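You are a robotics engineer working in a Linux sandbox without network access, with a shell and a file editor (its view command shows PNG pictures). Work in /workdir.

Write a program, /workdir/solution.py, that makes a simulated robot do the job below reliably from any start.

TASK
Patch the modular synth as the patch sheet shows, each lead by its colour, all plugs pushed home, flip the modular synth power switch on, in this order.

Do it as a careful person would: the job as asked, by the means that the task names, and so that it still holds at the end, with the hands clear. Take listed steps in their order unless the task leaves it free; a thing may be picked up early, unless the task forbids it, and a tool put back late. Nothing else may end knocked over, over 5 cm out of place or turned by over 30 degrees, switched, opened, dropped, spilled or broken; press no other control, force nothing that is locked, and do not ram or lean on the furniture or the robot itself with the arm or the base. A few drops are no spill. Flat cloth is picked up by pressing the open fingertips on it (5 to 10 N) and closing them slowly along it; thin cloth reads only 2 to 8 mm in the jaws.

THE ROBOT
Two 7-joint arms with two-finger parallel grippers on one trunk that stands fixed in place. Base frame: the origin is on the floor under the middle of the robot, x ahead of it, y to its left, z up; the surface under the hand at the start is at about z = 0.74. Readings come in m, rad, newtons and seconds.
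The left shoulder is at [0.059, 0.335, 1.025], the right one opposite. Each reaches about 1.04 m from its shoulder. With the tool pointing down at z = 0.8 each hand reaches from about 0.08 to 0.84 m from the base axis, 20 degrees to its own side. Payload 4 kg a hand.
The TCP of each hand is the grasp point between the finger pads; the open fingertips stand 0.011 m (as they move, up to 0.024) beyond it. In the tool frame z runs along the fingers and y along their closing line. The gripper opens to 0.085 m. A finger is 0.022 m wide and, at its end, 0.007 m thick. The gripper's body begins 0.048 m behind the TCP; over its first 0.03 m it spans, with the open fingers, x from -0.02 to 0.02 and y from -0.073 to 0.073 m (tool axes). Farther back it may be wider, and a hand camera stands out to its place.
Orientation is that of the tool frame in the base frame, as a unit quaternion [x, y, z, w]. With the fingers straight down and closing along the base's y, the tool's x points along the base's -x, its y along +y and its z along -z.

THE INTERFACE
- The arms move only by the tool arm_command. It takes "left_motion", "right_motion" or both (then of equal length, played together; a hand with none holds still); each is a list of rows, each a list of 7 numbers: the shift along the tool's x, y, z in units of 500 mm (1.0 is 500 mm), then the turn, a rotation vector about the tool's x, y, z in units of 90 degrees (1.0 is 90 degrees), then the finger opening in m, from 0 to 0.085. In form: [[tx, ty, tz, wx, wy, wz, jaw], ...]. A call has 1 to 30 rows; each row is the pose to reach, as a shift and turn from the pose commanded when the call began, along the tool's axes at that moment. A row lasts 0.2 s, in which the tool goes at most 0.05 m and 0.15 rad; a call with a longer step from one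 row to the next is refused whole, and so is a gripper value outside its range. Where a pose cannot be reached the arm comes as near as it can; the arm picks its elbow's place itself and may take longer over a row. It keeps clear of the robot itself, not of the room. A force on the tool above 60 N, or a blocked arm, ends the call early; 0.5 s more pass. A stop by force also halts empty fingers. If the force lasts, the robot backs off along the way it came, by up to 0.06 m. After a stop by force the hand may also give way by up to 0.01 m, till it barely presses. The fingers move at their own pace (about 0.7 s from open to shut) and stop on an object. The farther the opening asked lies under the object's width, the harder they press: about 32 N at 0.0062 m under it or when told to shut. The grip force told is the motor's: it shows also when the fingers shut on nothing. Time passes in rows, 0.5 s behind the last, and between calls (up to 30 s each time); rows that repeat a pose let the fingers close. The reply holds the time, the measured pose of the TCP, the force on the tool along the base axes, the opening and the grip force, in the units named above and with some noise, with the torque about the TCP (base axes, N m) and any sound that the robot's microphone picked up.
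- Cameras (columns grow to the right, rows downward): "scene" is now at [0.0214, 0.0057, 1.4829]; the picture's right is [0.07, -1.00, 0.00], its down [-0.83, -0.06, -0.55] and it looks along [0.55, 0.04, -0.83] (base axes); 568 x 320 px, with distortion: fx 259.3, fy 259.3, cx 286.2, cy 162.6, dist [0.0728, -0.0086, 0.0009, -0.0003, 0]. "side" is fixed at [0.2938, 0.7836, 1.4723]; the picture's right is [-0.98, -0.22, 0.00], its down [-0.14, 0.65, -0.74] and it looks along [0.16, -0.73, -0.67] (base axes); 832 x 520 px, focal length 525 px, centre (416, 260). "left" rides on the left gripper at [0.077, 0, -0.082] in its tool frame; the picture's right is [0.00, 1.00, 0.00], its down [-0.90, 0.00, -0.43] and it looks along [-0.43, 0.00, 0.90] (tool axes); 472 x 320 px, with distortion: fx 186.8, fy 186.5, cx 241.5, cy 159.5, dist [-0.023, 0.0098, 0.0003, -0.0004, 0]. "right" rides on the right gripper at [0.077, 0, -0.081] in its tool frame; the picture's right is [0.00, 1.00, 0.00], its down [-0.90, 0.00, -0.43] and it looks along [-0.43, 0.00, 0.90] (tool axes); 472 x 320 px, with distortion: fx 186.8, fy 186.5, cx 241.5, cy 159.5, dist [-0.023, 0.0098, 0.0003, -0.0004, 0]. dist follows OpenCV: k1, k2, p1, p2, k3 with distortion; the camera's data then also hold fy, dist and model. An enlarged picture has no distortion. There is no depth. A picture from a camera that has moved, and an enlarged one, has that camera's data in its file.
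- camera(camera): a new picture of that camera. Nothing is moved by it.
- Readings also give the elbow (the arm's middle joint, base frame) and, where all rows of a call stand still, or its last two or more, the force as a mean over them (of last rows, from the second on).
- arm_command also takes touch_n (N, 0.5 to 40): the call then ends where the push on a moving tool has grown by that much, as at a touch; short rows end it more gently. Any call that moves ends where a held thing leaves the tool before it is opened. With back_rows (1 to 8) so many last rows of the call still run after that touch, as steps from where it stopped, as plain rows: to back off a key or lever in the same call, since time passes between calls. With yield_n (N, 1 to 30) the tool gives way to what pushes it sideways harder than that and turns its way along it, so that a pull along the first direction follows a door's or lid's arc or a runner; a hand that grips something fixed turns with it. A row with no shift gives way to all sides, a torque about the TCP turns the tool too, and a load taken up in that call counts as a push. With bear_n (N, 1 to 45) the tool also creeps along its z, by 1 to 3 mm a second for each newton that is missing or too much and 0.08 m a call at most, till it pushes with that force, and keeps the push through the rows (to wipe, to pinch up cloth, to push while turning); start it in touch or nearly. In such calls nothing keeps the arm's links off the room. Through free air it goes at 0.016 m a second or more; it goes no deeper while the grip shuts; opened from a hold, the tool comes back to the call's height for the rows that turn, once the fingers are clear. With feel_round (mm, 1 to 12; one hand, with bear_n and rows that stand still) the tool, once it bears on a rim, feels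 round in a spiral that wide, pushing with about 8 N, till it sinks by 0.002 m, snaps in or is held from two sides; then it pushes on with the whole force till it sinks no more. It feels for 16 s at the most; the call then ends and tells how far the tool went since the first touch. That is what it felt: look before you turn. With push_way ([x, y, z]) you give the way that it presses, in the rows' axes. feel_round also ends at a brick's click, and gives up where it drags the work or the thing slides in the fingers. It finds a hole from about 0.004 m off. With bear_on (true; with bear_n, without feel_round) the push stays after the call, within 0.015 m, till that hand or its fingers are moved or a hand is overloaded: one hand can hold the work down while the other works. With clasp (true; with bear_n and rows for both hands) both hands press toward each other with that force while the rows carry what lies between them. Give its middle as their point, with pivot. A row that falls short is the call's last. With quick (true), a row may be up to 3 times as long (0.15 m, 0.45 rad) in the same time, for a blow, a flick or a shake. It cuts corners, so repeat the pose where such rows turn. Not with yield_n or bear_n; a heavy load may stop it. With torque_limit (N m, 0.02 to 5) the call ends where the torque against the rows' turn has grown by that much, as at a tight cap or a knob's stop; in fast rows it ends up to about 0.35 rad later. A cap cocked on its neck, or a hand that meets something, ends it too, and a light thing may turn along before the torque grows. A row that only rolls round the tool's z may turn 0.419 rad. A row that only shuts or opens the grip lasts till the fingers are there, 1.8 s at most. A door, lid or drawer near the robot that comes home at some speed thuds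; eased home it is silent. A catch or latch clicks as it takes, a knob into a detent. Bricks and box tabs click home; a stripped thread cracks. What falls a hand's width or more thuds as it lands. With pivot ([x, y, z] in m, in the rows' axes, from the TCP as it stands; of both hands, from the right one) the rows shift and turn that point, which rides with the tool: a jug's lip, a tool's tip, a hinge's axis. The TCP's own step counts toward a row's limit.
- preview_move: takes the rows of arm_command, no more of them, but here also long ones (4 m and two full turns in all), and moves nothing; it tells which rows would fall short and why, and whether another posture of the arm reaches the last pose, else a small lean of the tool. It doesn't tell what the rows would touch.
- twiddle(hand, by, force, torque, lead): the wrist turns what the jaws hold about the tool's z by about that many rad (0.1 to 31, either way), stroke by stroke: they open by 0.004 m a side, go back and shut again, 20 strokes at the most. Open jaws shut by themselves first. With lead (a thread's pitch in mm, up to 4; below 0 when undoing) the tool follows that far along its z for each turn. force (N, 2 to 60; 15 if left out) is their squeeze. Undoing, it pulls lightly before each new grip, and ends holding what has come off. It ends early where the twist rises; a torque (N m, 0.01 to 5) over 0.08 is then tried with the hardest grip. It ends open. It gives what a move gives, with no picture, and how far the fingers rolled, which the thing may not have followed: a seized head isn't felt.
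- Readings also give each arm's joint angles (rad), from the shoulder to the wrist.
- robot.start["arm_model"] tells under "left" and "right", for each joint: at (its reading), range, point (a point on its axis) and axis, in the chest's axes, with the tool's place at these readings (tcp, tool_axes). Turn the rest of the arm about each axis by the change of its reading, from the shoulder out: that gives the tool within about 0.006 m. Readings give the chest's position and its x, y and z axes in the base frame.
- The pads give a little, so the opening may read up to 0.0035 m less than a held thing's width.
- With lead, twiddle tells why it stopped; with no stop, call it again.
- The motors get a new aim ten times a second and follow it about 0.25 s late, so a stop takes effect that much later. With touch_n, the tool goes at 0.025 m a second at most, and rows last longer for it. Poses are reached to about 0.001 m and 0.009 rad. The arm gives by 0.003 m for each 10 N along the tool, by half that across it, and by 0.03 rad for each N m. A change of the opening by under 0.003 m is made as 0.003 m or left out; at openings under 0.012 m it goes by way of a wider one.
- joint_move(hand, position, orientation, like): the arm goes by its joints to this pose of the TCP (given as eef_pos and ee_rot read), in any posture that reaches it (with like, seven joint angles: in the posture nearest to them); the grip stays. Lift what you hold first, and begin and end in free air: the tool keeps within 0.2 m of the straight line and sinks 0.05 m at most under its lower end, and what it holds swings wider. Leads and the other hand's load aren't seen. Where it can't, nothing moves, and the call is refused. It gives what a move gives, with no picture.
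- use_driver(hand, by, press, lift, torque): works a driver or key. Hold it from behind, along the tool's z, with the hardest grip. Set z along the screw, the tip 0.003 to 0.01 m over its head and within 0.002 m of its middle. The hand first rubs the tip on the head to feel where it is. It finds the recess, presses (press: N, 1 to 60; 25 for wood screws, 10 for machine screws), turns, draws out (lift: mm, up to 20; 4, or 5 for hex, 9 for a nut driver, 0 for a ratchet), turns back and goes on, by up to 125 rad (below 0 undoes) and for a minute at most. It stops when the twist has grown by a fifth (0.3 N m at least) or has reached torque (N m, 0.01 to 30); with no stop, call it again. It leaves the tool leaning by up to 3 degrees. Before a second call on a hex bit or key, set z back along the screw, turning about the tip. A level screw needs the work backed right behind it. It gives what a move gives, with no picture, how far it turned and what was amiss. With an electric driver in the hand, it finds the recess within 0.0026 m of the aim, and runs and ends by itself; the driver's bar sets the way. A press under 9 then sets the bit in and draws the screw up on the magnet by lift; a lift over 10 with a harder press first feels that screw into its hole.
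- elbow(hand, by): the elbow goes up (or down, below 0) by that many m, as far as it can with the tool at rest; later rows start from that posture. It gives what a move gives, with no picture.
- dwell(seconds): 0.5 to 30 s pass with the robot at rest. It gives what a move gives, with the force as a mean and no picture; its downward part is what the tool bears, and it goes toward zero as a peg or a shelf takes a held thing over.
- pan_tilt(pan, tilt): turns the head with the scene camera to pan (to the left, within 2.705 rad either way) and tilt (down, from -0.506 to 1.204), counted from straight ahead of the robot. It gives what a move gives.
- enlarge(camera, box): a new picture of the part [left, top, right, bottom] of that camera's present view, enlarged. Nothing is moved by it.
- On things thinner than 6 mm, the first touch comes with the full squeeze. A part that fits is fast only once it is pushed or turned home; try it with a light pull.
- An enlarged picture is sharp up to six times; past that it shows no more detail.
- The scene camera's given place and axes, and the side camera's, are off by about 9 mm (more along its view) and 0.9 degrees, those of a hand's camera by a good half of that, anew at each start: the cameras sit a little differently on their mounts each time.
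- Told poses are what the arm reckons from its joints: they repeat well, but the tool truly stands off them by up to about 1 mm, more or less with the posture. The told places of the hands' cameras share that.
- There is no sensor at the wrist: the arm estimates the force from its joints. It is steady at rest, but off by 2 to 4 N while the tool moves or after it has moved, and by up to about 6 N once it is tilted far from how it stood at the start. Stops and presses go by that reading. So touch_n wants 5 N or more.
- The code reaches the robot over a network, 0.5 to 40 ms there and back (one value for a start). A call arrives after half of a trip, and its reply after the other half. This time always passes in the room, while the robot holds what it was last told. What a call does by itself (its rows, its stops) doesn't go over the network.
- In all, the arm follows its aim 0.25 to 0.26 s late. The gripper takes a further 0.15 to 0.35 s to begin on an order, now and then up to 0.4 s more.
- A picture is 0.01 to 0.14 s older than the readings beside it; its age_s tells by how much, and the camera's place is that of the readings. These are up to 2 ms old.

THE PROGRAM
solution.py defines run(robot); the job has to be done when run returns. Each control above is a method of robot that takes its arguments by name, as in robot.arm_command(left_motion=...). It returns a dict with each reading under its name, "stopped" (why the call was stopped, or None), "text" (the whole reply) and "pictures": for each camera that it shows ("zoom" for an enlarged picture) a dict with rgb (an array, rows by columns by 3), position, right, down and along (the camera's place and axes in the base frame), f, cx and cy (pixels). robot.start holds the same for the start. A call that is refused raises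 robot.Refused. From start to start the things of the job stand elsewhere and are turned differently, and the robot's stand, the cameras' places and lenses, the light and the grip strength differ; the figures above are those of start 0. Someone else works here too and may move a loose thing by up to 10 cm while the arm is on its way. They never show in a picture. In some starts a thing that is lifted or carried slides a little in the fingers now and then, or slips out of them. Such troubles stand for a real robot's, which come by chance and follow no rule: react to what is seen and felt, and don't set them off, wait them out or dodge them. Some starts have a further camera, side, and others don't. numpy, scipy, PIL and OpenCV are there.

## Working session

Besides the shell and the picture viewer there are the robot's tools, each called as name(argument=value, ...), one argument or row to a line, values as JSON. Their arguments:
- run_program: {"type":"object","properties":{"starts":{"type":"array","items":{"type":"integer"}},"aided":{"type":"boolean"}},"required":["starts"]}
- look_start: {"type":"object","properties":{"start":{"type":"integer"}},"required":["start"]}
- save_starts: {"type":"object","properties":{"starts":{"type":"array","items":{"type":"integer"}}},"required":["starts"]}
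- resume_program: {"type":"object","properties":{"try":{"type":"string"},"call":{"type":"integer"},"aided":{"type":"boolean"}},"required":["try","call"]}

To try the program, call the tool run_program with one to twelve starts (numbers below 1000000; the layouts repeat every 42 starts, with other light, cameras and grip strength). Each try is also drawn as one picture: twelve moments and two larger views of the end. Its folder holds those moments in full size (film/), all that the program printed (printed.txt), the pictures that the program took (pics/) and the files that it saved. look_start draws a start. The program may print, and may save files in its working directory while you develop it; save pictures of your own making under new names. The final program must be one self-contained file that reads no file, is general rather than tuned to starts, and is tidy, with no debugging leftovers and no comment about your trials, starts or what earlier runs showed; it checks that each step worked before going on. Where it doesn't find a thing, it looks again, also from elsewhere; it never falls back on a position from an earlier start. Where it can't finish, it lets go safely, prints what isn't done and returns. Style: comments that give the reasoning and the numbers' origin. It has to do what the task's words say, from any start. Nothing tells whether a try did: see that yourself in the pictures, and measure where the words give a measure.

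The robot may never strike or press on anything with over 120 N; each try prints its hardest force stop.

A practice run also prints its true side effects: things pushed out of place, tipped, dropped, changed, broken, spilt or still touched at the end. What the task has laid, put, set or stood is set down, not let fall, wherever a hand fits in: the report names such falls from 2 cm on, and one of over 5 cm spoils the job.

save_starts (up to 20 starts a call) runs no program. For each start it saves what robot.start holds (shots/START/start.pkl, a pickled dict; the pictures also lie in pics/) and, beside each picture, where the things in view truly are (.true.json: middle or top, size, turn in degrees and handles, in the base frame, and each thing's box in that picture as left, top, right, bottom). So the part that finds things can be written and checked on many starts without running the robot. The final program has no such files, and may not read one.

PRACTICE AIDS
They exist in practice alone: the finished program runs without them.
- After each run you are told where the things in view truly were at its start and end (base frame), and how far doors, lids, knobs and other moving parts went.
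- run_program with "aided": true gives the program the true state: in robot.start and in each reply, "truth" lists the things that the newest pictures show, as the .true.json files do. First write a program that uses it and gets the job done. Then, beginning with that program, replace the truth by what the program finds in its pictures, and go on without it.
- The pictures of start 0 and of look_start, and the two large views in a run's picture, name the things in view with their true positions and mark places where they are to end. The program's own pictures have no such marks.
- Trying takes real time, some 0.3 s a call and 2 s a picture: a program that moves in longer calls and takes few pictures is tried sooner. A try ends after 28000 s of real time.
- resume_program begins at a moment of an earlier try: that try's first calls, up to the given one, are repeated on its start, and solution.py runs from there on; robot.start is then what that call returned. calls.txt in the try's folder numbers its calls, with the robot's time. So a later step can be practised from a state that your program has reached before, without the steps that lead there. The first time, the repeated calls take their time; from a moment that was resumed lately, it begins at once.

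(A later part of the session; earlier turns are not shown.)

```bash
cd /workdir && cat src/80_lead.py
```

```text
# ---------------------------------------------------------------- one lead

HOVER = PIN + 0.016     # height of a plug's foot over the jack before it is lined up; its grip may be 12 mm out
LOOP = 0.165            # how high a plugged lead may arch over the panel: its plug and nearly half its cable
HANG = LOOP + 0.227     # of a held plug that points straight down, so that the other one dangles above those loops
PICK_GRIPS = ((40, False), (65, False), (90, False), (90, True), (65, True))    # degrees to the plug, flipped
Hold = namedtuple("Hold", "hand plug grip ahead skew jaw")


class Lead:
    """Brings one lead into its two jacks. One hand lifts it by a plug, the other catches the plug that then
    dangles, and each plugs its end in: a plug let go over the panel would land where no hand can take it."""

    def __init__(self, job, colour, jacks):
        self.job, self.eyes, self.room, self.colour = job, job.eyes, job.room, colour
        self.jacks = dict(zip(job.hands.values(), sorted(jacks)))   # the left hand serves the left jack
        self.sight = Sight(job, colour)
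        self.mounts = self.eyes.mounts

    def heading(self, hand, degrees):
        """A level direction, so many degrees from straight onto the panel, coming from the hand's own side."""
        return level(self.room.panel.yaw - hand.side * np.radians(degrees))

    def jack(self, hand):
        return self.room.panel.jack(self.jacks[hand])

    def close_on(self, hand, grip, least=0.0095):
        """The body is 11 mm across its flats and 12 mm across its corners; more means another lead's cable too."""
        hand.grip(0)
        log("gap", hand.gap, hand.read("finger_force"))
        if not least < hand.gap < 0.0135:
            raise Trouble("the fingers missed the plug")
        hand.held = grip

    # -- taking it up

    def hang_poses(self, hand, grip, degrees, start, farthest=0.6):
        """Up from start till the lead hangs free, then across to over its jacks, as far as the arms reach at that
        height. The plug leans by 10 degrees or more, so the cable leaves it towards the other hand and hangs there;
        the more it leans, the less cable its arch takes up, some 45 mm a radian."""
        ahead, lean = self.heading(hand, degrees), 0.8 * (np.arccos(grip.axis[2]) - GRIP_ANGLE) + np.radians(10)
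        over = np.mean([self.jack(each) for each in self.jacks], 0) - 0.06 * ahead
        poses = []
        for (x, y, _), limit in ((start, farthest), (over, 0.53)):
            foot = np.array([np.clip(x, 0.36, limit), np.clip(y, -0.45, 0.45), self.room.panel.origin[2] + HANG + 0.045 * lean])
            plug = Plug(foot, -np.cos(lean) * UP - np.sin(lean) * ahead)
            poses.append(pose_for(plug, grip, np.cos(lean) * ahead - np.sin(lean) * UP))
        return poses

    def hangs(self, hand, grip, start, and_insert):
        """Options (cost, poses) to hold the lead up; with and_insert they go on to the jack."""
        onward = self.insertions(hand, grip)[:2] if and_insert else [(0, [])]
        return [(cost + abs(degrees - 55) / 30 + 8 * (0.67 - farthest), self.hang_poses(hand, grip, degrees, start, farthest) + poses)
                for degrees in (55, 75, 35, 15) for farthest in (0.67, 0.6, 0.53) if farthest == 0.67 or farthest < start[0]
                for cost, poses, *_ in onward]

    def holds(self, hand, plug, awkward, grips=PICK_GRIPS, bare=0.008):
        """Options (cost, poses, Hold) to get the fingers round a loose plug. Next to the case only the steeper grips fit.
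        Awkward holds stand askew, which reaches further, or come at a raised plug from the side."""
        raised = plug.at(-BODY / 2)[2] > self.room.table + 0.009
        down = frame(plug.axis, -UP)[:, 0]
        ways = [(0, down, 0)]
        if awkward:
            ways += [(2 + 5 * abs(skew), down, skew) for skew in (-0.55, -0.3, 0.3, 0.55)]
            ways += [(abs(roll), turns(plug.axis, roll) @ down, 0) for roll in np.radians(np.r_[-150:0:30, 30:181:30]) if raised]
            ways += [(6, turns(plug.axis, roll) @ down, 0) for roll in (-0.3, 0.3) if not raised]
        options = []
        for (degrees, flipped), (cost, ahead, skew) in itertools.product(grips, ways):
            grip, jaw = grip_of(np.radians(degrees), PLUG_RADIUS - 0.001, flipped, bare), JAW_NARROW + 0.022 * abs(skew)
            pose = pose_for(plug, grip, ahead, skew)
            room = hand_room(self.room, [shifted(pose, 0.005 * raised * UP)], jaw)[0]       # fingertips may touch the panel
            come = [shifted(pose, -0.09 * ahead), shifted(pose, 0.005 * raised * UP)]
            if room > 0.002 and pose.R[2, 2] < -0.3 and hand.plan(come, alone_from=0):
                cost += flipped + 100 * max(0, 0.012 - room) + 4 * max(0, -hand.side * plug.foot[1])
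                options.append((cost, come, Hold(hand, plug, grip, ahead, skew, jaw)))
        return options

    def pick_options(self, hand, plug, crowding, awkward):
        """The grip that also inserts is best; the others come at the price of a second catch."""
        return [(cost + 25 * crowding + more + 5 * (not and_insert), come + [shifted(come[1], 0.06 * UP)] + onward, hold)
                for cost, come, hold in self.holds(hand, plug, awkward)
                for and_insert in {bool(self.insertions(hand, hold.grip)), False}
                for more, onward in self.hangs(hand, hold.grip, plug.foot, and_insert)]

    def choose_pick(self):
        """(first posture, Hold). Awkward ways are looked into only where the plain ones come dear or have failed."""
        found = self.sight.find_loose()
        for awkward in (self.job.troubles > 1, True):
            plans = [hand.best_plan([option for crowding, plug in found for option in self.pick_options(hand, plug, crowding, awkward)],
                                    alone_from=0) for hand in self.jacks]
            cost, postures, option = min(filter(None, plans), key=lambda plan: plan[0], default=(np.inf, None, None))
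            if awkward or cost < 15:
                break
        if not option:
            raise Trouble("no hand can get at the lead")
        log("pick", option[2].hand.name, cost, *option[2][1:])
        return postures[0], option[2]

    def take(self, posture, hold, least=0.0095):
        """From the posture over the plug, down onto it by the hand's own camera, till the fingertips touch."""
        hand, plug, grip, ahead, skew, jaw = hold
        hand.grip(jaw)
        hand.fly(posture, other_idle=True)
        for height in (0.03, 0.012):
            plug = self.sight.look_again(hand, plug)
            pose = pose_for(plug, grip, ahead, skew)
            hand.slide(shifted(pose, -height * ahead))
        for touch in (5, 8):        # the force reading of a moving arm may feign the lighter touch
            hand.slide(shifted(pose, 0.005 * ahead), touch_n=touch)
            if (pose.p - hand.pose.p) @ ahead < 0.001:
                break
        log("touch", hand.pose.p - pose.p, bool(self.job.reading["stopped"]), hand.force)
        # Closing, the fingertips move forward by about 1 mm; but of a hand that leans sideways, the lower one rises.
        hand.nudge((min(0.002, (jaw / 2 - PLUG_RADIUS) * abs(pose.R[2, 1])) - 0.0015) * ahead)
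        self.close_on(hand, grip, least)

    def pick(self):
        posture, hold = self.choose_pick()
        self.job.park(hold.hand.other)
        if self.colour in Snag(self.job).colours:
            self.job.free_leads()
            raise Trouble("the lead was caught under the sheet's stand")
        self.take(posture, hold)
        hold.hand.nudge(0.06 * UP, step=0.015)

    def hang(self, hand):
        start = hand.held.to_room(hand.pose).foot
        rise = [shifted(hand.pose, 0.1 * UP)] if abs(self.room.panel.local(start)[1]) < 0.1 and start[2] < self.room.table + 0.15 else []
        for and_insert in (True, False):
            planned = hand.best_plan([(cost, rise + poses) for cost, poses in self.hangs(hand, hand.held, start, and_insert)],
                                     2, from_here=True, alone_from=len(rise) + 3)
            if planned:
                return hand.trace(planned[1][:steps_through([hand.pose] + planned[2][1])[1][len(rise) + 2] + 1])
        raise Trouble("the lead cannot be held up")

    def catch(self, hand):
        holder = hand.other
        self.job.call("dwell", seconds=3.5)     # the swing dies in about 5 s
        self.sight.check_grip(holder)
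        near = holder.held.to_room(holder.pose).at(-BODY) + 0.055 * unit(holder.pose.R[:, 2] * [1, 1, 0]) - 0.26 * UP
        plug = self.sight.dangling(["scene", holder.name, hand.name], near, (0.09, 0.09, 0.06), 0.004)
        if not plug:
            raise Trouble("the dangling plug is not to be seen")
        log("dangles", plug.at(-BODY / 2) - near)
        # Lower down the fingers would pinch a plugged lead's loop along with the plug, and pull that lead out.
        lift = (LOOP - self.room.panel.local(plug.foot)[2]) * UP
        if lift[2] > 0.008 and self.room.plugged and holder.plan([shifted(holder.pose, lift)], from_here=True):
            holder.nudge(lift, step=0.005)
            plug = Plug(plug.foot + lift, plug.axis)
        # If the holder's own grip is no good for the jack, this hand will have to hold the lead up in its turn.
        onward = self.insertions(hand, FREE_GRIP)[:4] if self.can_insert(holder) else self.hangs(hand, FREE_GRIP, plug.foot, True)
        options = []
        for degrees, (cost, poses, *_) in itertools.product((75, 55, 95, 30), onward + [(10, [])]):
            ahead = self.heading(hand, degrees)
            pose = pose_for(plug, FREE_GRIP, ahead)
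            options.append((cost + abs(degrees - 75) / 30, [shifted(pose, -0.07 * pose.R[:, 2]), pose, *poses], ahead))
        planned = hand.best_plan(options, alone_from=2)
        if not planned:
            raise Trouble("the dangling plug cannot be reached")
        ahead = planned[2][2]
        log("catch", hand.name, planned[0], ahead)
        self.room.dangling = plug.at(PIN)
        try:
            hand.fly(planned[1][0])
        finally:
            self.room.dangling = None
        hand.grip(0.036)
        pose = pose_for(self.sight.settled(["scene", hand.name], plug), FREE_GRIP, ahead)
        hand.slide(shifted(pose, -0.04 * pose.R[:, 2]))
        hand.slide(pose, step=0.015)
        self.close_on(hand, FREE_GRIP)

    def let_dangle(self, hand):
        """The hands trade heights, and this one lets its plug go where it will hang, to catch it anew."""
        holder = hand.other
        start = holder.held.to_room(holder.pose).foot
        for and_insert in (True, False):
            for _, poses in self.job.ranked(self.hangs(holder, holder.held, start, and_insert))[:8]:
                if not holder.plan(poses, from_here=True, alone_from=0):
                    continue
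                rise = holder.plan(poses[:2], from_here=True, alone_from=0)[1]
                for aside, drop in ((0.1, 0.17), (0.14, 0.13), (0.16, 0.08)):
                    low = poses[1].p - aside * self.heading(hand, 90) + 0.03 * self.heading(hand, 0) - drop * UP
                    step_back = shifted(hand.pose, -0.06 * self.heading(hand, 90))
                    sink = hand.plan([step_back, Pose(low, hand.pose.R)], from_here=True, alone_from=0)
                    if sink and self.move_in_turns((holder, hand), (rise, sink[1])):
                        log("let dangle", hand.name, aside)
                        return self.let_go(hand, 0.05)
        raise Trouble("the hands cannot trade heights")

    def move_in_turns(self, hands, courses):
        turns = in_turns(hands, courses)
        for hand, postures in turns or []:
            hand.trace(postures)
        return bool(turns)

    def let_go(self, hand, jaw=JAW_NARROW):
        hand.held = None
        hand.grip(jaw)
        hand.nudge(-0.07 * hand.aim.R[:, 2], step=0.02)

    # -- bringing it to the jacks

    def stances(self, hand, grip, height):
        """(cost, pose, heading) with a plug so held at that height over the hand's jack, the clearest first."""
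        jack, stances = self.jacks[hand], []
        others = [self.room.panel.jack(other) for other in self.room.plugged if other != jack]
        for degrees in range(-30, 121, 15):
            ahead = self.heading(hand, degrees)
            pose = pose_for(Plug(self.jack(hand) + height * UP, -UP), grip, ahead)
            if hand_room(self.room, [pose], 2 * PLUG_RADIUS, jack)[0] < 0.002 or not len(hand.chain.postures(pose)):
                continue
            # A plugged lead stands up from its plug for some 90 mm before it bends over.
            middles, radii = hand_outline(pose.p[None], pose.R[None], JAW_NARROW)
            cables = [(post_distance(middles, other, 0.11, 0.003) - radii).min() for other in others]
            stances.append((abs(degrees - 60) / 45 + sum(60 * max(0, 0.025 - room) for room in cables), pose, ahead))
        return sorted(stances, key=lambda stance: stance[0])

    def insertions(self, hand, grip):
        """Options (cost, poses, heading) to bring the held plug down over its jack, and in till it stands by itself."""
        if not 15 < np.degrees(np.arctan2(grip.axis[0], grip.axis[2])) < 55:
            return []
        return [(cost, [shifted(pose, 0.14 * UP - 0.02 * ahead), shifted(pose, (HOVER - 0.006) * UP), pose], ahead)
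                for cost, pose, ahead in self.stances(hand, grip, 0.006)]

    def can_insert(self, hand):
        """Not if the plug has slid so far that the pads have only its pin or cable."""
        return hand.gap > 0.009 and bool(hand.best_plan(self.insertions(hand, hand.held), 1, from_here=True, alone_from=0))

    def watch_posts(self, hand, worker_ahead):
        """Options (cost, poses) for the hand to look across the other's work, low, from in front of the case."""
        panel = self.room.panel
        jack = self.jack(hand.other)
        target, u = jack + 0.02 * UP, panel.local(jack)[0]
        options = []
        for aside, v, w, degrees in itertools.product((0.1, 0.13, 0.16), (-0.105, -0.135), (0.09, 0.125), (90, 70)):
            ahead = self.heading(hand, degrees)
            pose = Pose(panel.place([u - hand.side * aside, v, w]), attitude(np.arctan2(ahead[1], ahead[0]), GRIP_ANGLE))
            lens = self.eyes.lens(hand.name, pose)
            sight, lines = unit((target - lens.p) * [1, 1, 0]), np.linspace(lens.p, target + [[-0.02], [0], [0.02]] * UP, 40, axis=1)[:, 8:]
            behind_plugs = sum(post_distance(lines[1], panel.jack(other), 0.06, 0.007).min() < 0.004 for other in self.room.plugged)
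            middles, radii = hand_outline(pose.p[None], pose.R[None], JAW_NARROW)
            behind_fingers = (apart(lines, np.zeros(32), middles[0], radii) < 0.005).sum()
            # Two lines of sight tell most at right angles; a little more to the plug's front, the worker's fingers hide less.
            cost = 3 * behind_plugs + 1.5 * behind_fingers + 4 * (sight @ worker_ahead + 0.35) ** 2 + 10 * norm(target - lens.p) + 10 * w
            if len(hand.chain.postures(pose)):
                options.append((cost, [shifted(pose, (0.19 - w) * UP), pose]))
        return options

    def bring_both(self):
        """One plug to over its jack, the other hand to where it can watch. Gives the first hand."""
        for hand in sorted(self.jacks, key=lambda hand: self.jacks[hand][1]):
            for cost, poses, ahead in self.job.ranked(self.insertions(hand, hand.held))[:5]:
                if not hand.plan(poses, from_here=True, alone_from=0):
                    continue
                course = hand.plan(poses[:2], from_here=True, alone_from=0)[1]
                for _, post in self.job.ranked(self.watch_posts(hand.other, ahead))[:12]:
                    watch = hand.other.plan(post, from_here=True, alone_from=0)
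                    if watch and self.move_in_turns((hand, hand.other), (course, watch[1])):
                        log("bring", hand.name, cost, ahead, self.room.panel.local(post[-1].p))
                        return hand
        raise Trouble("the hands cannot bring the lead to its jacks")

    def bring_second(self, hand):
        _, _, (_, poses, ahead) = hand.best_plan(self.insertions(hand, hand.held), from_here=True, alone_from=0)
        course = hand.plan(poses[:2], from_here=True, alone_from=0)[1]
        watcher, outlines = hand.other, arm_outline(hand.chain, course, hand.gap)

        def makes_way(post):
            middles, radii = hand_outline(post.p[None], post.R[None], JAW_NARROW)
            return apart(*outlines, middles[0], radii).min() > 0.012

        posts = [(cost, post[1:]) for cost, post in self.watch_posts(watcher, ahead) if makes_way(post[1])]
        watch = watcher.best_plan(posts, from_here=True)
        log("second", hand.name, ahead, watch and self.room.panel.local(watch[2][1][-1].p))
        if watch:
            watcher.trace(watch[1])
        if not watch or hand.room_round(course).min() < 0:
            self.job.withdraw(watcher)
            self.job.park(watcher)
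        hand.trace(course)

    # -- plugging it in

    def measure(self, hand):
        """Whether the hands' cameras show the held plug plainly, and that plug counted from its jack."""
        plain = self.sight.in_hand(hand, self.job.hands, self.mounts)
        plug = hand.held.to_room(hand.pose)
        return plain, Plug(plug.foot - self.jack(hand), plug.axis)

    def line_up(self, hand):
        """The pin upright and 5 mm over the jack. A jack takes a pin that is 1.8 mm off, and a last correction
        of under 3 mm comes true to well within that. If other views of the plug have not helped, feel has to do."""
        for turn in range(4):
            plain, plug = self.measure(hand)
            log("align", plain, plug.at(PIN) * 1e3, plug.axis)
            if not (plain or turn or self.job.troubles > 2):
                raise Trouble("the held plug is not plain to see")
            if not hand.correct(pose_for(Plug(self.jack(hand) + (PIN + 0.005) * UP, -UP), hand.held, hand.pose.R[:, 2])):
                hand.nudge(0.015 * UP)
                raise Trouble("the hand is hindered over the jack")
            if norm(plug.at(PIN)[:2]) + BODY * norm(plug.axis[:2]) < 0.003:
                return

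    def entered(self, hand):
        """The height of the plug's foot if its pin is 3 mm or more down the hole, not on the nut or tipped over; else None."""
        plug = self.measure(hand)[1]
        log("height", plug.foot * 1e3, plug.axis)
        return plug.foot[2] if plug.foot[2] < PIN - 0.003 and norm(plug.foot[:2]) < 0.004 and norm(plug.axis[:2]) < 0.14 else None

    def insert(self, hand):
        """The jack's spring is heard to snap behind the pin's tip when the plug is home."""
        jack, snaps = self.jacks[hand], self.job.heard["snap"]
        self.mounts = self.job.survey.register()
        self.line_up(hand)
        hand.nudge(-0.011 * UP, touch_n=7)      # the first 6 mm of the jack take about 3 N
        height = self.entered(hand)
        if height is None:
            hand.slide(hand.aim, rest=4, bear_n=12, feel_round=5, push_way=(-UP @ hand.aim.R).tolist())
            log("felt", self.job.reading["stopped"])
            height = self.entered(hand)
        home = self.job.heard["snap"] > snaps
        if height is None and not home:
            hand.nudge(0.02 * UP)
            raise Trouble("the pin does not find the jack")
        self.room.plugged[jack] = self.colour
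        # From about 21 N the plug slides in the pads, and the hand sinks further than it: keep that off the panel.
        spare = hand_room(self.room, [hand.pose], hand.gap, jack)[0] - 0.001
        if home or hand.drive(-UP, min(height + 0.004, spare), 26, "snap"):
            self.job.home.add(jack)
        self.let_go(hand)

    def reach_for(self, hand, grip, height):
        """The open fingers round the plug that stands in the hand's jack."""
        options = []
        for cost, pose, _ in self.stances(hand, grip, height):
            back = shifted(pose, -0.07 * pose.R[:, 2])
            options.append((cost + 2 * norm(turn_of(hand.pose.R.T @ pose.R)), [shifted(back, 0.11 * UP), back, pose]))
        planned = hand.best_plan([(cost, poses[1:]) for cost, poses in options if norm(poses[1].p - hand.pose.p) < 0.08],
                                 1, from_here=True, skip=self.jacks[hand])
        hand.grip(JAW_NARROW)
        if planned:
            hand.slide(planned[2][1][0])
        else:
            self.job.withdraw(hand)
            planned = hand.best_plan(options, skip=self.jacks[hand])
            if not planned:
                raise Trouble("the plug in the jack cannot be reached")
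            hand.fly(planned[1][0])
            hand.trace(planned[1][:steps_through(planned[2][1])[1][1] + 1])
        hand.slide(planned[2][1][-1], step=0.015)

    def height(self, hand):
        """Of the plug that stands in the hand's jack; None if it is not there."""
        views = self.eyes.zooms(Plug(self.jack(hand), -UP).surroundings(0.04))
        for view in views:
            view.remount(self.mounts[view.camera])
        heights = self.sight.standing(views, self.jacks[hand])
        return np.median(heights) if heights else None

    def press_home(self, hand):
        """Where friction alone would not carry the push, the pads bear on the plug's shoulder. No plug takes over 45 N."""
        jack = self.jacks[hand]
        if hand.held is not None:
            self.let_go(hand)
        height = self.height(hand)
        if height is None:
            del self.room.plugged[jack]
            return
        self.reach_for(hand, SHOULDER_GRIP, max(height, 0) + 0.002)     # a measured height may be 2 mm short
        hand.grip(0)
        log("shoulder", hand.gap)
        snapped = hand.gap > EMPTY and hand.drive(-UP, max(height, 0) + 0.009, 48, "snap")
        self.let_go(hand)
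        if not snapped:
            height = self.height(hand)
            if height is None or height > 0.002:
                raise Trouble("the plug does not go home")
        self.job.home.add(jack)

    def unplug(self, hand):
        """The other plug is lost or badly held: begin anew from this one, whose place is known."""
        jack = self.jacks[hand]
        self.reach_for(hand, FREE_GRIP, 0)
        self.close_on(hand, FREE_GRIP)
        if not hand.drive(UP, 0.012, 40, "pop"):
            self.let_go(hand)
            raise Trouble("the plug does not come out")
        self.job.pulled += 1
        self.job.home.remove(jack)
        del self.room.plugged[jack]
        hand.nudge(0.03 * UP, step=0.01)

    def lay_down(self):
        """Giving up: a lead that is in the air is laid along the front of the synth, not let fall."""
        holding = sorted((hand for hand in self.jacks if hand.held is not None), key=lambda hand: hand.pose.p[2])
        for hand in holding:
            if hand is holding[-1] and not any(jack in self.room.plugged for jack in self.jacks.values()):
                self.job.park(hand.other)
                options = []
                for aside, degrees in itertools.product((0.25, 0.15, 0.32), (90, 60, 120, -90)):
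                    foot = self.room.panel.place([0.05 - hand.side * aside, -0.14, 0.012 - PANEL_HEIGHT])
                    pose = pose_for(Plug(foot, -self.heading(hand, degrees)), hand.held, -UP)
                    options.append((len(options), [shifted(pose, 0.25 * UP), pose]))
                planned = hand.best_plan(options, 1, from_here=True)
                if planned:
                    hand.trace(planned[1])
            self.let_go(hand)
            self.job.withdraw(hand)

    # -- the whole

    def step(self):
        holding = [hand for hand in self.jacks if hand.held is not None]
        to_go = [hand for hand, jack in self.jacks.items() if jack not in self.room.plugged]
        proud = [hand for hand, jack in self.jacks.items() if hand not in to_go and jack not in self.job.home]
        if proud:
            self.press_home(proud[0])
        elif len(to_go) == 1:
            hand = to_go[0]
            if hand.held is None or not self.can_insert(hand):
                return self.unplug(hand.other)
            self.bring_second(hand)
            checkpoint(self.job, "insert2")  #DEV
            self.insert(hand)
        elif not holding:
            self.pick()
        elif len(holding) == 1:
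            self.hang(holding[0])
            checkpoint(self.job, "hung")  #DEV
            self.catch(holding[0].other)
        else:
            for hand in holding:
                self.sight.check_grip(hand)
                if not self.can_insert(hand):
                    return self.let_dangle(hand)
            self.job.survey.follow_synth()
            first = self.bring_both()
            checkpoint(self.job, "insert1")  #DEV
            self.insert(first)

    def patch(self):
        """Each step goes by what the hands hold and what is plugged, so after a trouble it just goes on from there."""
        self.job.troubles = 0
        for _ in range(40):     # a lead takes four steps if all goes well
            if self.job.home.issuperset(self.jacks.values()) or self.job.troubles > TRIES or self.colour in self.job.caught:
                break
            checkpoint(self.job, self.colour)  #DEV
            if not self.job.attempt(self.step):
                self.job.troubles += 1
                self.job.attempt(self.job.collect_hands)
        self.job.attempt(self.lay_down)
        for hand in self.jacks:
            if hand.held is not None:
                self.job.attempt(self.let_go, hand)
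            self.job.attempt(self.job.withdraw, hand)
```

```bash
cd /workdir && sed -n 95,135p src/30_room.py; export OMP_NUM_THREADS=1; (timeout 500 python t66.py 3 > v/t3.txt 2>&1 &) ; timeout 500 python t66.py 23 > v/t23.txt 2>&1; sleep 5; head -30 v/t3.txt; head -30 v/t23.txt
```

```text
                room = np.minimum(room, post_distance(local, (u, v, 0), height, radius))
            if loops and self.plugged:
                room = np.minimum(room, box_distance(local, (-0.15, -0.08, 0), (0.21, 0.12, 0.16)))
        if loops and self.dangling is not None:
            room = np.minimum(room, post_distance(middles, self.dangling, 0.3, 0.012))
        if self.sheet is not None:
            local = (middles - self.sheet[0]) @ self.sheet[1].T
            stand = box_distance(local, (-SHEET[0] / 2, 0, -0.2), (SHEET[0] / 2, SHEET[1], 0))
            room = np.minimum(room, stand + (0.012 if skip == "sheet" else -self.berth))
        return (room - radii).min(-1)


def apart(middles, radii, other_middles, other_radii):
    """Least distance from each set of balls to one other set."""
    gaps = cdist(middles.reshape(-1, 3), other_middles) - other_radii
    return (gaps.min(1).reshape(len(middles), len(radii)) - radii).min(-1)


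def strain(chain, q):
    """What speaks against a posture: joints near their ends, a low elbow, a straight wrist or shoulder."""
    elbow = chain.forward(q)[2][:, 3, 2]
    return (6 * np.maximum(0, 0.3 - chain.margin(q)) + 5 * np.maximum(0, 1.22 - elbow)
            + 3 * np.maximum(0, 0.45 - q[:, 3]) + 2 * np.maximum(0, 0.25 - abs(q[:, 5])) + 2 * np.maximum(0, 0.2 - abs(q[:, 1])))


def steps_through(poses):
    """The poses with others put in, 6 cm or 0.3 rad apart at most, and where the given ones stand in that list."""
    steps, marks = [poses[0]], [0]
    for a, b in zip(poses, poses[1:]):
        n = int(max(norm(b.p - a.p) / 0.06, norm(turn_of(a.R.T @ b.R)) / 0.3)) + 1
        steps += [between(a, b, k / n) for k in range(1, n + 1)]
        marks.append(len(steps) - 1)
    return steps, marks


def thread(chain, steps, free, first, first_cost=None):
    """Cheapest run of postures through the steps that begins with one of first (dynamic programming).
    free(q, k) tells which postures are clear at step k. Gives (cost, postures), or None."""
    cost = np.zeros(len(first)) if first_cost is None else first_cost
    layers, links = [first], []
    for k, pose in enumerate(steps[1:], 1):
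== 3
   plugs ['pink'] [ 0.04  -0.035  0.004] [-0.255  0.04   0.004] 0.036 0.084 0.223
   take left 8.274 (array([0.019, 0.   , 0.02 ]), array([1., 0., 0.])) [ 0.272 -0.115 -0.955] 0 0.022 [ 0.293 -0.041 -0.955]
   plugs ['pink'] [0.03  0.035 0.004] [-0.247  0.038  0.004] 0.036 0.075 0.215
   take left 21.006 (array([0.016, 0.   , 0.017]), array([ 0.91,  0.  , -0.42])) [ 0. -0. -1.] 0 0.022 [ 0.387 -0.48  -0.788]
   stop 9.098 [ 0.84   0.34  -0.423]
   plugs ['pink'] [ 0.112 -0.008  0.004] [-0.177  0.019  0.004] 0.036 0.148 0.142
   take left 11.114 (array([0.016, 0.   , 0.017]), array([ 0.91,  0.  , -0.42])) [ 0.  0. -1.] 0.55 0.034 [ 0.245 -0.459 -0.854]
   plugs ['pink'] [ 0.112 -0.008  0.004] [0.097 0.013 0.004] 0.036 0.148 0.134
   TROUBLE the lead under the stand cannot be reached
   plugs ['pink'] [ 0.112 -0.008  0.004] [0.097 0.013 0.004] 0.036 0.148 0.134
   TROUBLE the lead under the stand cannot be reached
   plugs ['pink'] [ 0.112 -0.008  0.004] [0.097 0.013 0.004] 0.036 0.148 0.134
   TROUBLE the lead under the stand cannot be reached
   plugs ['pink'] [ 0.112 -0.008  0.004] [0.097 0.013 0.004] 0.036 0.148 0.134
   TROUBLE the lead under the stand cannot be reached
   plugs ['pink'] [ 0.112 -0.008  0.004] [0.097 0.013 0.004] 0.036 0.148 0.134
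   TROUBLE the lead under the stand cannot be reached
True False 5 s cpu 140
== 23
   plugs ['pink'] [ 0.1   -0.075  0.004] [-0.16   0.035  0.004] 0.086 0.201 0.082
   take right 17.692 (array([0.044, 0.   , 0.02 ]), array([1., 0., 0.])) [ 0.286 -0.076 -0.955] 0 0.022 [ 0.294  0.026 -0.955]
   TROUBLE the stand cannot be held
   plugs ['pink'] [ 0.1   -0.075  0.004] [-0.16   0.035  0.004] 0.086 0.201 0.082
   take right 17.702 (array([0.044, 0.   , 0.02 ]), array([1., 0., 0.])) [ 0.286 -0.076 -0.955] 0 0.022 [ 0.294  0.026 -0.955]
   TROUBLE the stand cannot be held
   plugs ['pink'] [ 0.1   -0.075  0.004] [-0.16   0.035  0.004] 0.086 0.201 0.082
   take right 17.702 (array([0.044, 0.   , 0.02 ]), array([1., 0., 0.])) [ 0.286 -0.076 -0.955] 0 0.022 [ 0.294  0.026 -0.955]
   TROUBLE the stand cannot be held
   plugs ['pink'] [ 0.1   -0.075  0.004] [-0.16   0.035  0.004] 0.086 0.201 0.082
   take right 17.702 (array([0.044, 0.   , 0.02 ]), array([1., 0., 0.])) [ 0.286 -0.076 -0.955] 0 0.022 [ 0.294  0.026 -0.955]
   TROUBLE the stand cannot be held
   plugs ['pink'] [ 0.1   -0.075  0.004] [-0.16   0.035  0.004] 0.086 0.201 0.082
   take right 17.702 (array([0.044, 0.   , 0.02 ]), array([1., 0., 0.])) [ 0.286 -0.076 -0.955] 0 0.022 [ 0.294  0.026 -0.955]
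   TROUBLE the stand cannot be held
   plugs ['pink'] [ 0.1   -0.075  0.004] [-0.16   0.035  0.004] 0.086 0.201 0.082
   take right 17.702 (array([0.044, 0.   , 0.02 ]), array([1., 0., 0.])) [ 0.286 -0.076 -0.955] 0 0.022 [ 0.294  0.026 -0.955]
   TROUBLE the stand cannot be held
   plugs ['pink'] [ 0.1   -0.075  0.004] [-0.16   0.035  0.004] 0.086 0.201 0.082
   take right 17.702 (array([0.044, 0.   , 0.02 ]), array([1., 0., 0.])) [ 0.286 -0.076 -0.955] 0 0.022 [ 0.294  0.026 -0.955]
   TROUBLE the stand cannot be held
   plugs ['pink'] [ 0.1   -0.075  0.004] [-0.16   0.035  0.004] 0.086 0.201 0.082
   take right 17.702 (array([0.044, 0.   , 0.02 ]), array([1., 0., 0.])) [ 0.286 -0.076 -0.955] 0 0.022 [ 0.294  0.026 -0.955]
   TROUBLE the stand cannot be held
True False 25 s cpu 191
```

```bash
cd /workdir && cat src/70_eyes.py src/72_survey.py src/78_sight.py; cat fake.py
```

```text
# ---------------------------------------------------------------- looking

class Eyes:
    """The three cameras that every start has, with what has been learnt of their errors."""

    def __init__(self, job):
        self.job = job
        self.mounts = {name: np.zeros(6) for name in ("scene", "left", "right")}
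        self.whites = {name: (200, 200, 200) for name in self.mounts}
        self.lenses = {name: View(job.robot.start["pictures"][name], name, np.zeros(6)) for name in self.mounts}
        self.on_tool = {name: Pose((self.lenses[name].p - hand.pose.p) @ hand.pose.R, hand.pose.R.T @ self.lenses[name].R)
                        for name, hand in job.hands.items()}

    def view(self, picture, camera):
        return View(picture, camera, self.mounts[camera], self.whites[camera])

    def look(self, camera):
        self.lenses[camera] = self.view(self.job.call("camera", camera=camera)["pictures"][camera], camera)
        return self.lenses[camera]

    def lens(self, camera, pose=None):
        """The camera's geometry (no new picture) with its hand at the pose, or as it stands."""
        lens = copy.copy(self.lenses[camera])
        if camera in self.on_tool:
            pose, seat = pose or self.job.hands[camera].pose, self.on_tool[camera]
            lens.told = Pose(pose.p + pose.R @ seat.p, pose.R @ seat.R)
        lens.remount(self.mounts[camera])
        return lens

    def zoom(self, camera, points):
        """An enlarged picture that takes in the points, at most six times, as no more detail comes beyond that."""
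        lens = self.lens(camera)
        pixels = np.clip(lens.project(points), 0, lens.size)
        half = np.clip((np.ptp(pixels, axis=0) / 2 / lens.size).max(), 1 / 12, 0.5) * lens.size
        middle = np.clip((pixels.max(0) + pixels.min(0)) / 2, half, lens.size - half)
        box = np.round(np.r_[middle - half, middle + half]).astype(int).tolist()
        return self.view(self.job.call("enlarge", camera=camera, box=box)["pictures"]["zoom"], camera)

    def zooms(self, points):
        """Enlarged pictures from all cameras that look at the middle of the points."""
        return [self.zoom(camera, points) for camera in self.mounts if self.lens(camera).shows(points.mean(0), 10)]

    def behind_arm(self, view, point):
        sight = np.linspace(view.p, point, 40)[None]
        return any(apart(sight, np.zeros(40), *hand.outline())[0] < 0 for hand in self.job.hands.values())

    def facing(self, hand, target, axes, distance):
        """The tool's pose, with these axes, from which its camera looks straight at the target."""
        seat = self.on_tool[hand.name]
        return Pose(target - axes @ (seat.p + distance * seat.R[:, 2]), axes)

    def turn_head(self, target):
        towards = target - self.lenses["scene"].p
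        self.job.call("pan_tilt", pan=float(np.arctan2(towards[1], towards[0])),
                      tilt=float(np.arctan2(-towards[2], norm(towards[:2]))))
        return self.look("scene")

    def learn_whites(self, views, panel):
        points = panel.place([[(c * PITCH + u, v, 0) for u in (-0.022, 0.022) for v in np.linspace(-0.07, 0.07, 15)]
                              for c in (-2, 0, 2)])
        for camera in {view.camera for view in views}:
            colours = [view.sample(points)[view.shows(points, 2)] for view in views if view.camera == camera]
            self.whites[camera] = np.median(np.concatenate(colours), 0)


# ---------------------------------------------------------------- the survey

class Survey:
    """Finds the synth and the sheet and keeps track of them, calibrates the cameras and reads the sheet."""

    def __init__(self, job):
        self.job, self.eyes, self.room = job, job.eyes, job.room

    def zoom_on(self, camera, panel):
        return self.eyes.zoom(camera, panel.place(lattice(np.zeros(3), (0.17, 0.1, 0), 0.01)))

    def find_synth(self):
        """Roughly, with the head's camera; if it is not in sight, the head looks round the table."""
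        panel = find_panel(self.eyes.look("scene"))
        for y in (0, 0.35, -0.35):
            panel = panel or find_panel(self.eyes.turn_head(np.array([0.55, y, TABLE_Z])))
        if not panel:
            raise Trouble("the synth is not to be seen")
        self.room.panel = panel
        # Aimed a little behind the panel, the head has the leads and the sheet in view too.
        self.room.sheet = find_sheet(self.eyes.turn_head(panel.place([0.05, 0.06, 0])), self.room)

    def calibrate(self):
        """The cameras sit some 6 mm and half a degree off their told places, and a jack forgives under 2 mm.
        Views of the panel from differently turned hands tell each camera's error from the panel's own place."""
        views = []
        for hand in self.job.hands.values():
            taken = 0
            for u, heading, tilt, distance in ((0.0, -10, -15, 0.26), (-0.08, 45, -5, 0.23), (-0.05, -60, 15, 0.21),
                                               (-0.06, -90, 30, 0.21), (0.0, -35, -10, 0.22), (-0.05, 20, 15, 0.22)):
                axes = attitude(np.radians(heading) * hand.side, np.radians(tilt))
                try:
                    hand.fly_to([self.eyes.facing(hand, self.room.panel.place([u * hand.side, 0, 0]), axes, distance)])
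                except Trouble:
                    continue
                views.append(self.eyes.look(hand.name))
                if len(views) == 1:
                    self.room.panel = find_panel(views[0], self.room.panel) or self.room.panel
                taken += 1
                if taken == 4:
                    break
            self.job.park(hand)
            if taken < 2:
                raise Trouble(f"the {hand.name} hand cannot look at the panel")
        hands = {name: np.zeros(6) for name in self.job.hands}
        # A wide search gets there from further off, a narrow one meets fewer false edges: the better fit counts.
        panel, mounts, agreed = max((fit_panel(views, self.room.panel, hands, (wide, 0.018, 0.012, 0.008, 0.004, 0.002))
                                     for wide in (0.018, 0.025)), key=lambda fit: fit[2])
        for view in views:
            view.remount(mounts[view.camera])
        # The head's camera may be 30 mm off at the panel: begin from where it sees the stripes itself.
        scene = self.zoom_on("scene", self.room.panel)
        offset = panel.origin - (find_panel(self.eyes.lenses["scene"], panel) or panel).origin
        _, head, head_agreed = fit_panel([scene], panel, {"scene": np.r_[offset @ scene.R, 0, 0, 0]}, (0.02, 0.008, 0.004, 0.002), 1e-5)
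        log("calibrated", panel.origin, panel.yaw, agreed, head_agreed, {k: v * 1e3 for k, v in {**mounts, **head}.items()})
        if min(agreed, head_agreed) < 0.7:
            raise Trouble("the cameras could not be calibrated")
        self.room.panel = panel
        self.eyes.mounts.update(mounts, **head)
        self.eyes.learn_whites(views + [scene], panel)

    def refit(self, views, panel):
        """Take the panel to be where the views show it, within 10 mm of the given one, if they show it well enough."""
        height = self.room.panel.origin[2]
        panel, _, agreed = fit_panel(views, Panel((*panel.origin[:2], height), panel.yaw), {}, (0.01, 0.005, 0.002), 0.005, lift_play=1e-4)
        log("synth", [v.camera for v in views], (panel.origin - self.room.panel.origin) * 1e3, panel.yaw - self.room.panel.yaw, agreed)
        if agreed > 0.3:    # leads, fingers and their shadows hide up to half of the rims
            self.room.panel = panel
        return agreed > 0.3

    def follow_synth(self):
        """The synth stands loose: 7 N sideways slide it, and someone may move it."""
        if not self.refit([self.zoom_on("scene", self.room.panel)], self.room.panel):
            for camera in self.eyes.mounts:
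                panel = find_panel(self.eyes.look(camera))
                if panel and self.refit([self.zoom_on(camera, panel)], panel):
                    break

    def zoom_on_sheet(self, camera, sheet):
        return self.eyes.zoom(camera, sheet[0] + on_sheet([-0.08, 1.08], [[-0.08], [1.08]]).reshape(-1, 3) @ sheet[1])

    def follow_sheet(self):
        """Its stand is loose too. A place that is further off than someone would move it is a false find."""
        sheet = find_sheet(self.eyes.look("scene"), self.room)
        sheet = fit_sheet(self.zoom_on_sheet("scene", sheet), sheet)
        log("sheet", (sheet[0] - self.room.sheet[0]) * 1e3, np.degrees(np.arcsin(np.cross(self.room.sheet[1][0], sheet[1][0])[2])))
        if norm(sheet[0] - self.room.sheet[0]) < 0.15:
            self.room.sheet = sheet

    def register(self):
        """The hand cameras' errors as the arms now stand, found on the panel itself, so that the arms' own
        errors of about 1 mm drop out."""
        panel = self.room.panel
        views = [self.eyes.look(name) for name in self.job.hands if self.eyes.lens(name).shows(panel.place(plate_rims()[0])).mean() > 0.3]
        if not views or not self.refit(views, panel):
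            raise Trouble("the synth is not where it was")
        mounts = dict(self.eyes.mounts)
        for view in views:
            _, fitted, agreed = fit_panel([view], self.room.panel, {view.camera: mounts[view.camera]}, (0.004, 0.002), 1e-6, 0.002)
            log("registered", view.camera, (fitted[view.camera] - mounts[view.camera]) * 1e3, agreed)
            mounts.update(fitted if agreed > 0.3 else {})
        return mounts

    def read_patch(self):
        """With the head's camera, and failing that with a hand's from near by."""
        for hand in (None, None, *self.job.hands.values()):
            self.room.sheet = find_sheet(self.eyes.look("scene"), self.room)
            foot, axes = self.room.sheet
            if hand:
                tool = attitude(np.arctan2(-axes[2, 1], -axes[2, 0]), np.radians(25))
                hand.fly_to([self.eyes.facing(hand, foot + 0.14 * axes[1], tool, d) for d in (0.36, 0.32, 0.4)])
            view = self.zoom_on_sheet(hand.name if hand else "scene", self.room.sheet)
            sheet = fit_sheet(view, self.room.sheet)
            patch = read_sheet(view, sheet)
            if hand:
                self.job.park(hand)
            if patch:
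                self.room.sheet = sheet
                return patch
        raise Trouble("the patch sheet could not be read")

    def lamp_lit(self):
        """Lit, the power lamp (4 mm) outshines the white plates; unlit it has under half their brightness."""
        panel = self.room.panel
        spots = panel.place(lattice(np.array([*LAMP, 0.002]), (0.006, 0.006, 0), 0.0005)).reshape(25, 25, 3)
        views = self.eyes.zooms(spots.reshape(-1, 3))
        shine = [cv2.erode(view.sample(spots)[..., 1], np.ones((5, 5), np.uint8)).max() / min(view.white[1], 235) for view in views]
        log("LAMP", [v.camera for v in views], shine)
        return max(shine, default=0) > 0.9


# ---------------------------------------------------------------- seeing one lead

class Sight:
    """Finds the plugs of one colour: lying, dangling, in the fingers and in a jack."""

    def __init__(self, job, colour):
        self.job, self.eyes, self.room, self.colour = job, job.eyes, job.room, colour

    def lying(self, view, near, half, axes, count=1):
        """Finds at the height of near and with the slope of the axes, which is what lets one camera do."""
        def on_its_level(plug):
            return [(plug.at(-BODY / 2)[2] - near[2]) / 0.0003, (plug.axis[2] - axes[0, 2]) / 0.02]

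        return find_plugs([view], self.colour, lattice(near, (*half, 0), 0.0025), axes, on_its_level, count, strict=True)

    def in_space(self, views, near, half, step, axes, **how):
        """Finds anywhere in a box on which two of the views agree."""
        found = find_plugs(views, self.colour, lattice(near, half, step), axes, **how) if len(views) > 1 else []
        for find in found:  #DEV
            log("in_air", find.score, find.plug.foot, find.plug.axis, find.agree)  #DEV
            shot(views, find.plug)  #DEV
        return [find for find in found if find.score > 0.36 and sorted(find.agree)[-2] >= 14]

    def crowding(self, view, plug):
        """The share of the table beside the plug, where the fingers come down, that leads take up."""
        beside = np.r_[-20:-7:2, 8:21:2][:, None] * 0.001 * np.cross(plug.axis, UP)
        spots = plug.at(np.linspace(-BODY, 0, 12)[:, None, None]) + beside
        return sum(view.sample(spots, view.masks[colour]).mean() for colour in COLOURS)

    def on_table(self, camera, places):
        """Plugs flat on the table round these places (u, v), as (score, crowding, plug). A clear view gives
        a plug over 0.6; cables, wooden blocks and the sheet's drawing come to 0.5."""
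        found = []
        for u, v in places:
            near = self.room.panel.place([u, v, PLUG_RADIUS - PANEL_HEIGHT])
            view = self.eyes.zoom(camera, lattice(near, (0.12, 0.2, 0), 0.04))
            found += [(score, self.crowding(view, plug), plug) for score, plug, agree in self.lying(view, near, (0.17, 0.24), flat_axes(), 3)
                      if score > 0.57 and agree[0] >= 20 and not self.eyes.behind_arm(view, plug.foot)]     # the gripper has bluish glints
        return found

    def over_synth(self):
        """Plugs that have come down on the synth or on other leads, from the head and both parked hands."""
        found = []
        for u in (-0.17, 0.05, 0.27):
            near, half = self.room.panel.place([u, 0.02, 0.025]), (0.19, 0.125, 0.085)
            views = self.eyes.zooms(lattice(near, (0.15, 0.1, 0.05), 0.05))
            found += [(score, 0, plug) for score, plug, _ in self.in_space(views, near, half, 0.004, axes_round(UP, 180), count=3, strict=True)
                      if score > 0.5]
        return found

    def find_loose(self):
        """The lead's plugs as (crowding, plug). After a trouble it may lie anywhere, so it is sought more widely."""
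        for hand in self.job.hands.values():
            self.job.park(hand)
        self.job.survey.follow_synth()
        self.job.survey.follow_sheet()
        found = self.on_table("scene", itertools.product((-0.28, 0.05, 0.38), (-0.13, 0.15)))
        if self.job.troubles or not found:
            # The head takes a raised plug for one further off on the table.
            head = self.eyes.lens("scene")
            raised = [item for item in self.over_synth() if item[2].at(-BODY / 2)[2] > self.room.table + 0.009]
            found = raised + [item for item in found if all(norm(head.project(item[2].foot) - head.project(plug.foot)) > 6
                                                            for _, _, plug in raised)]
        for hand in self.job.hands.values():
            if not found:
                u = 0.05 - 0.3 * hand.side
                target = self.room.panel.place([u, 0.02, -PANEL_HEIGHT])
                hand.fly_to([self.eyes.facing(hand, target, attitude(0, np.radians(tilt)), 0.45) for tilt in (-10, 5, -25)])
                found = self.on_table(hand.name, [(u, -0.13), (u, 0.15)])
        plugs = []
        for _, crowding, plug in sorted(found, key=lambda item: -item[0]):
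            if all(norm(plug.at(-BODY / 2) - other.at(-BODY / 2)) > 0.01 for _, other in plugs):
                plugs.append((crowding, plug))
        log("loose", [(round(float(s), 2), round(float(c), 2), p.foot) for s, c, p in found])
        if not plugs:
            raise Trouble("the lead is not to be seen")
        return plugs[:2]

    def look_again(self, hand, plug):
        """The lying plug, as the hand's own camera sees it."""
        axes = turns(UP, np.radians(np.arange(-15, 16, 5))) @ plug.axis
        found = self.lying(self.eyes.zoom(hand.name, plug.surroundings(0.05)), plug.at(-BODY / 2), (0.025, 0.025), axes)
        log("lying", [(float(s), p.foot - plug.foot, p.axis, a) for s, p, a in found])
        if not found or found[0].score < 0.45:
            raise Trouble("the plug is not where it was")
        return found[0].plug

    def dangling(self, cameras, near, half, step):
        """The hanging plug, if it is in that box. The cable's curl may hold it level."""
        box = lattice(near, np.add(half, 0.03), 0.01)
        views = [self.eyes.zoom(camera, box) for camera in cameras if self.eyes.lens(camera).shows(near, 10)]
        found = self.in_space(views, near, half, step, axes_round(-UP, 110))
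        return found[0].plug if found else None

    def settled(self, cameras, plug):
        """The dangling plug, once two looks find it in the same place."""
        near, plug = plug.at(-BODY / 2), None
        for _ in range(6):
            before, plug = plug, self.dangling(cameras, near, (0.03,) * 3, 0.003)
            if plug and before and norm(plug.foot - before.foot) < 0.0025:
                return plug
            self.job.call("dwell", seconds=0.6 if plug and not before else 2.0)
        raise Trouble("the dangling plug is not to be seen at rest")

    def in_hand(self, hand, cameras, mounts):
        """Measure the held plug, which lies in the plane between the pads, but may have slid or turned in it.
        Tells whether it was plain to see."""
        hand.check_hold()
        pose, was = hand.pose, hand.held
        around = was.to_room(pose).surroundings(0.03)
        views = [self.eyes.zoom(camera, around) for camera in cameras if self.eyes.lens(camera).shows(around.mean(0), 10)]
        for view in views:
            view.remount(mounts[view.camera])
            aside = (view.p - pose.p) @ pose.R[:, 1]
            if abs(aside) > 0.015:      # the nearer finger hides part of it; 2 mm are added for the arm's error
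                finger = itertools.product((-0.013, 0.013), np.sign(aside) * np.array([PLUG_RADIUS, 0.013]), (-0.04, 0.027))
                view.hide(pose.p + np.array(list(finger)) @ pose.R.T)

        def between_pads(plug):
            # What the views cannot tell (one camera alone sees no depth) stays as it was.
            grip = plug.to_tool(pose)
            return [grip.at(-BODY / 2)[1] / 0.0015, grip.axis[1] / 0.02, *(grip.foot - was.foot) / 0.005, *(grip.axis - was.axis) / 0.15]

        middles = lattice(np.array([0, 0, 0.022]), (0.02, 0.002, 0.02), (0.002, 0.001, 0.002))
        axes = flat_axes(5)[:, [0, 2, 1]]
        found = find_plugs(views, self.colour, pose.p + middles @ pose.R.T, axes[axes @ was.axis > 0.4] @ pose.R.T,
                           between_pads, like=was.to_room(pose))
        for score, plug, agree in found:  #DEV
            grip = plug.to_tool(pose)  #DEV
            log("in_hand", hand.name, score, grip.foot * 1e3, np.degrees(np.arctan2(grip.axis[0], grip.axis[2])), grip.axis[1], agree, hand.gap)  #DEV
            shot(views, plug)  #DEV
        plain = bool(found) and found[0].score > 0.37 and max(found[0].agree) >= 16
        if plain:
            hand.held = found[0].plug.to_tool(pose)
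        return plain

    def check_grip(self, hand):
        return self.in_hand(hand, (hand.name, "scene"), self.eyes.mounts)

    def standing(self, views, jack):
        """How high this lead's plug stands in the jack, as each view has it that shows it plainly."""
        mouth = self.room.panel.jack(jack)
        middles = lattice(mouth + (BODY / 2 + 0.005) * UP, (0.001, 0.001, 0.007), 0.001)

        def upright(plug):
            return [*(plug.foot - mouth)[:2] / 0.0007, *plug.axis[:2] / 0.02]

        found = [find for view in views for find in find_plugs([view], self.colour, middles, -UP[None], upright, like=Plug(mouth, -UP))]
        log("standing", jack, [(round(float(s), 2), a[0], round(float(p.foot[2] - mouth[2]) * 1e3, 1)) for s, p, a in found])
        return [plug.foot[2] - mouth[2] for score, plug, agree in found if score > 0.45 and agree[0] >= 20]
from dev import *
class Fake:
    """kinematic stand-in"""
    class Refused(Exception): pass
    def __init__(s,n):
        s.start=pickle.load(open(f'/workdir/shots/{n}/start.pkl','rb')); s.r=dict(s.start); s.C=chains(n); s.t=0; s.n=0
    def set(s,h,q):
        p,R=(a[0] for a in s.C[h].forward(q[None])[:2]); s.t+=.5+3*abs(q-s.r[h+'_joint angles']).max(); s.n+=1
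        s.r=dict(s.r); s.r.update({h+'_joint angles':q,h+'_eef_pos':p,h+'_ee_rot':Rotation.from_matrix(R).as_quat(),'time_s':s.t,'stopped':None,'text':''}); return s.r
    def joint_move(s,hand,position,orientation,like): return s.set(hand,np.array(like))
    def arm_command(s,left_motion=None,right_motion=None,**k):
        h='left' if left_motion else 'right'; rows=left_motion or right_motion; c=s.C[h]; q=np.array(s.r[h+'_joint angles'],float)
        p,R=(a[0] for a in c.forward(q[None])[:2]); short=False
        for row in rows:
            g=Pose(p+R@np.array(row[:3])*.5,R@rotation(np.array(row[3:6])*np.pi/2))
            for _ in range(6):
                pp,rot,pts,ax=(a[0] for a in c.forward(q[None])); miss=np.r_[g.p-pp,turn_of(g.R@rot.T)]
                J=np.c_[np.cross(ax,pp-pts),ax]; q=np.clip(q+J@np.linalg.solve(J.T@J+1e-4*np.eye(6),miss),c.low,c.high)
        if norm(miss)>.003: print('   short',h,miss,q)
        s.set(h,q); s.r[h+'_finger_gap']=max(rows[-1][6],.0112); return s.r
    def dwell(s,seconds): return s.r
```

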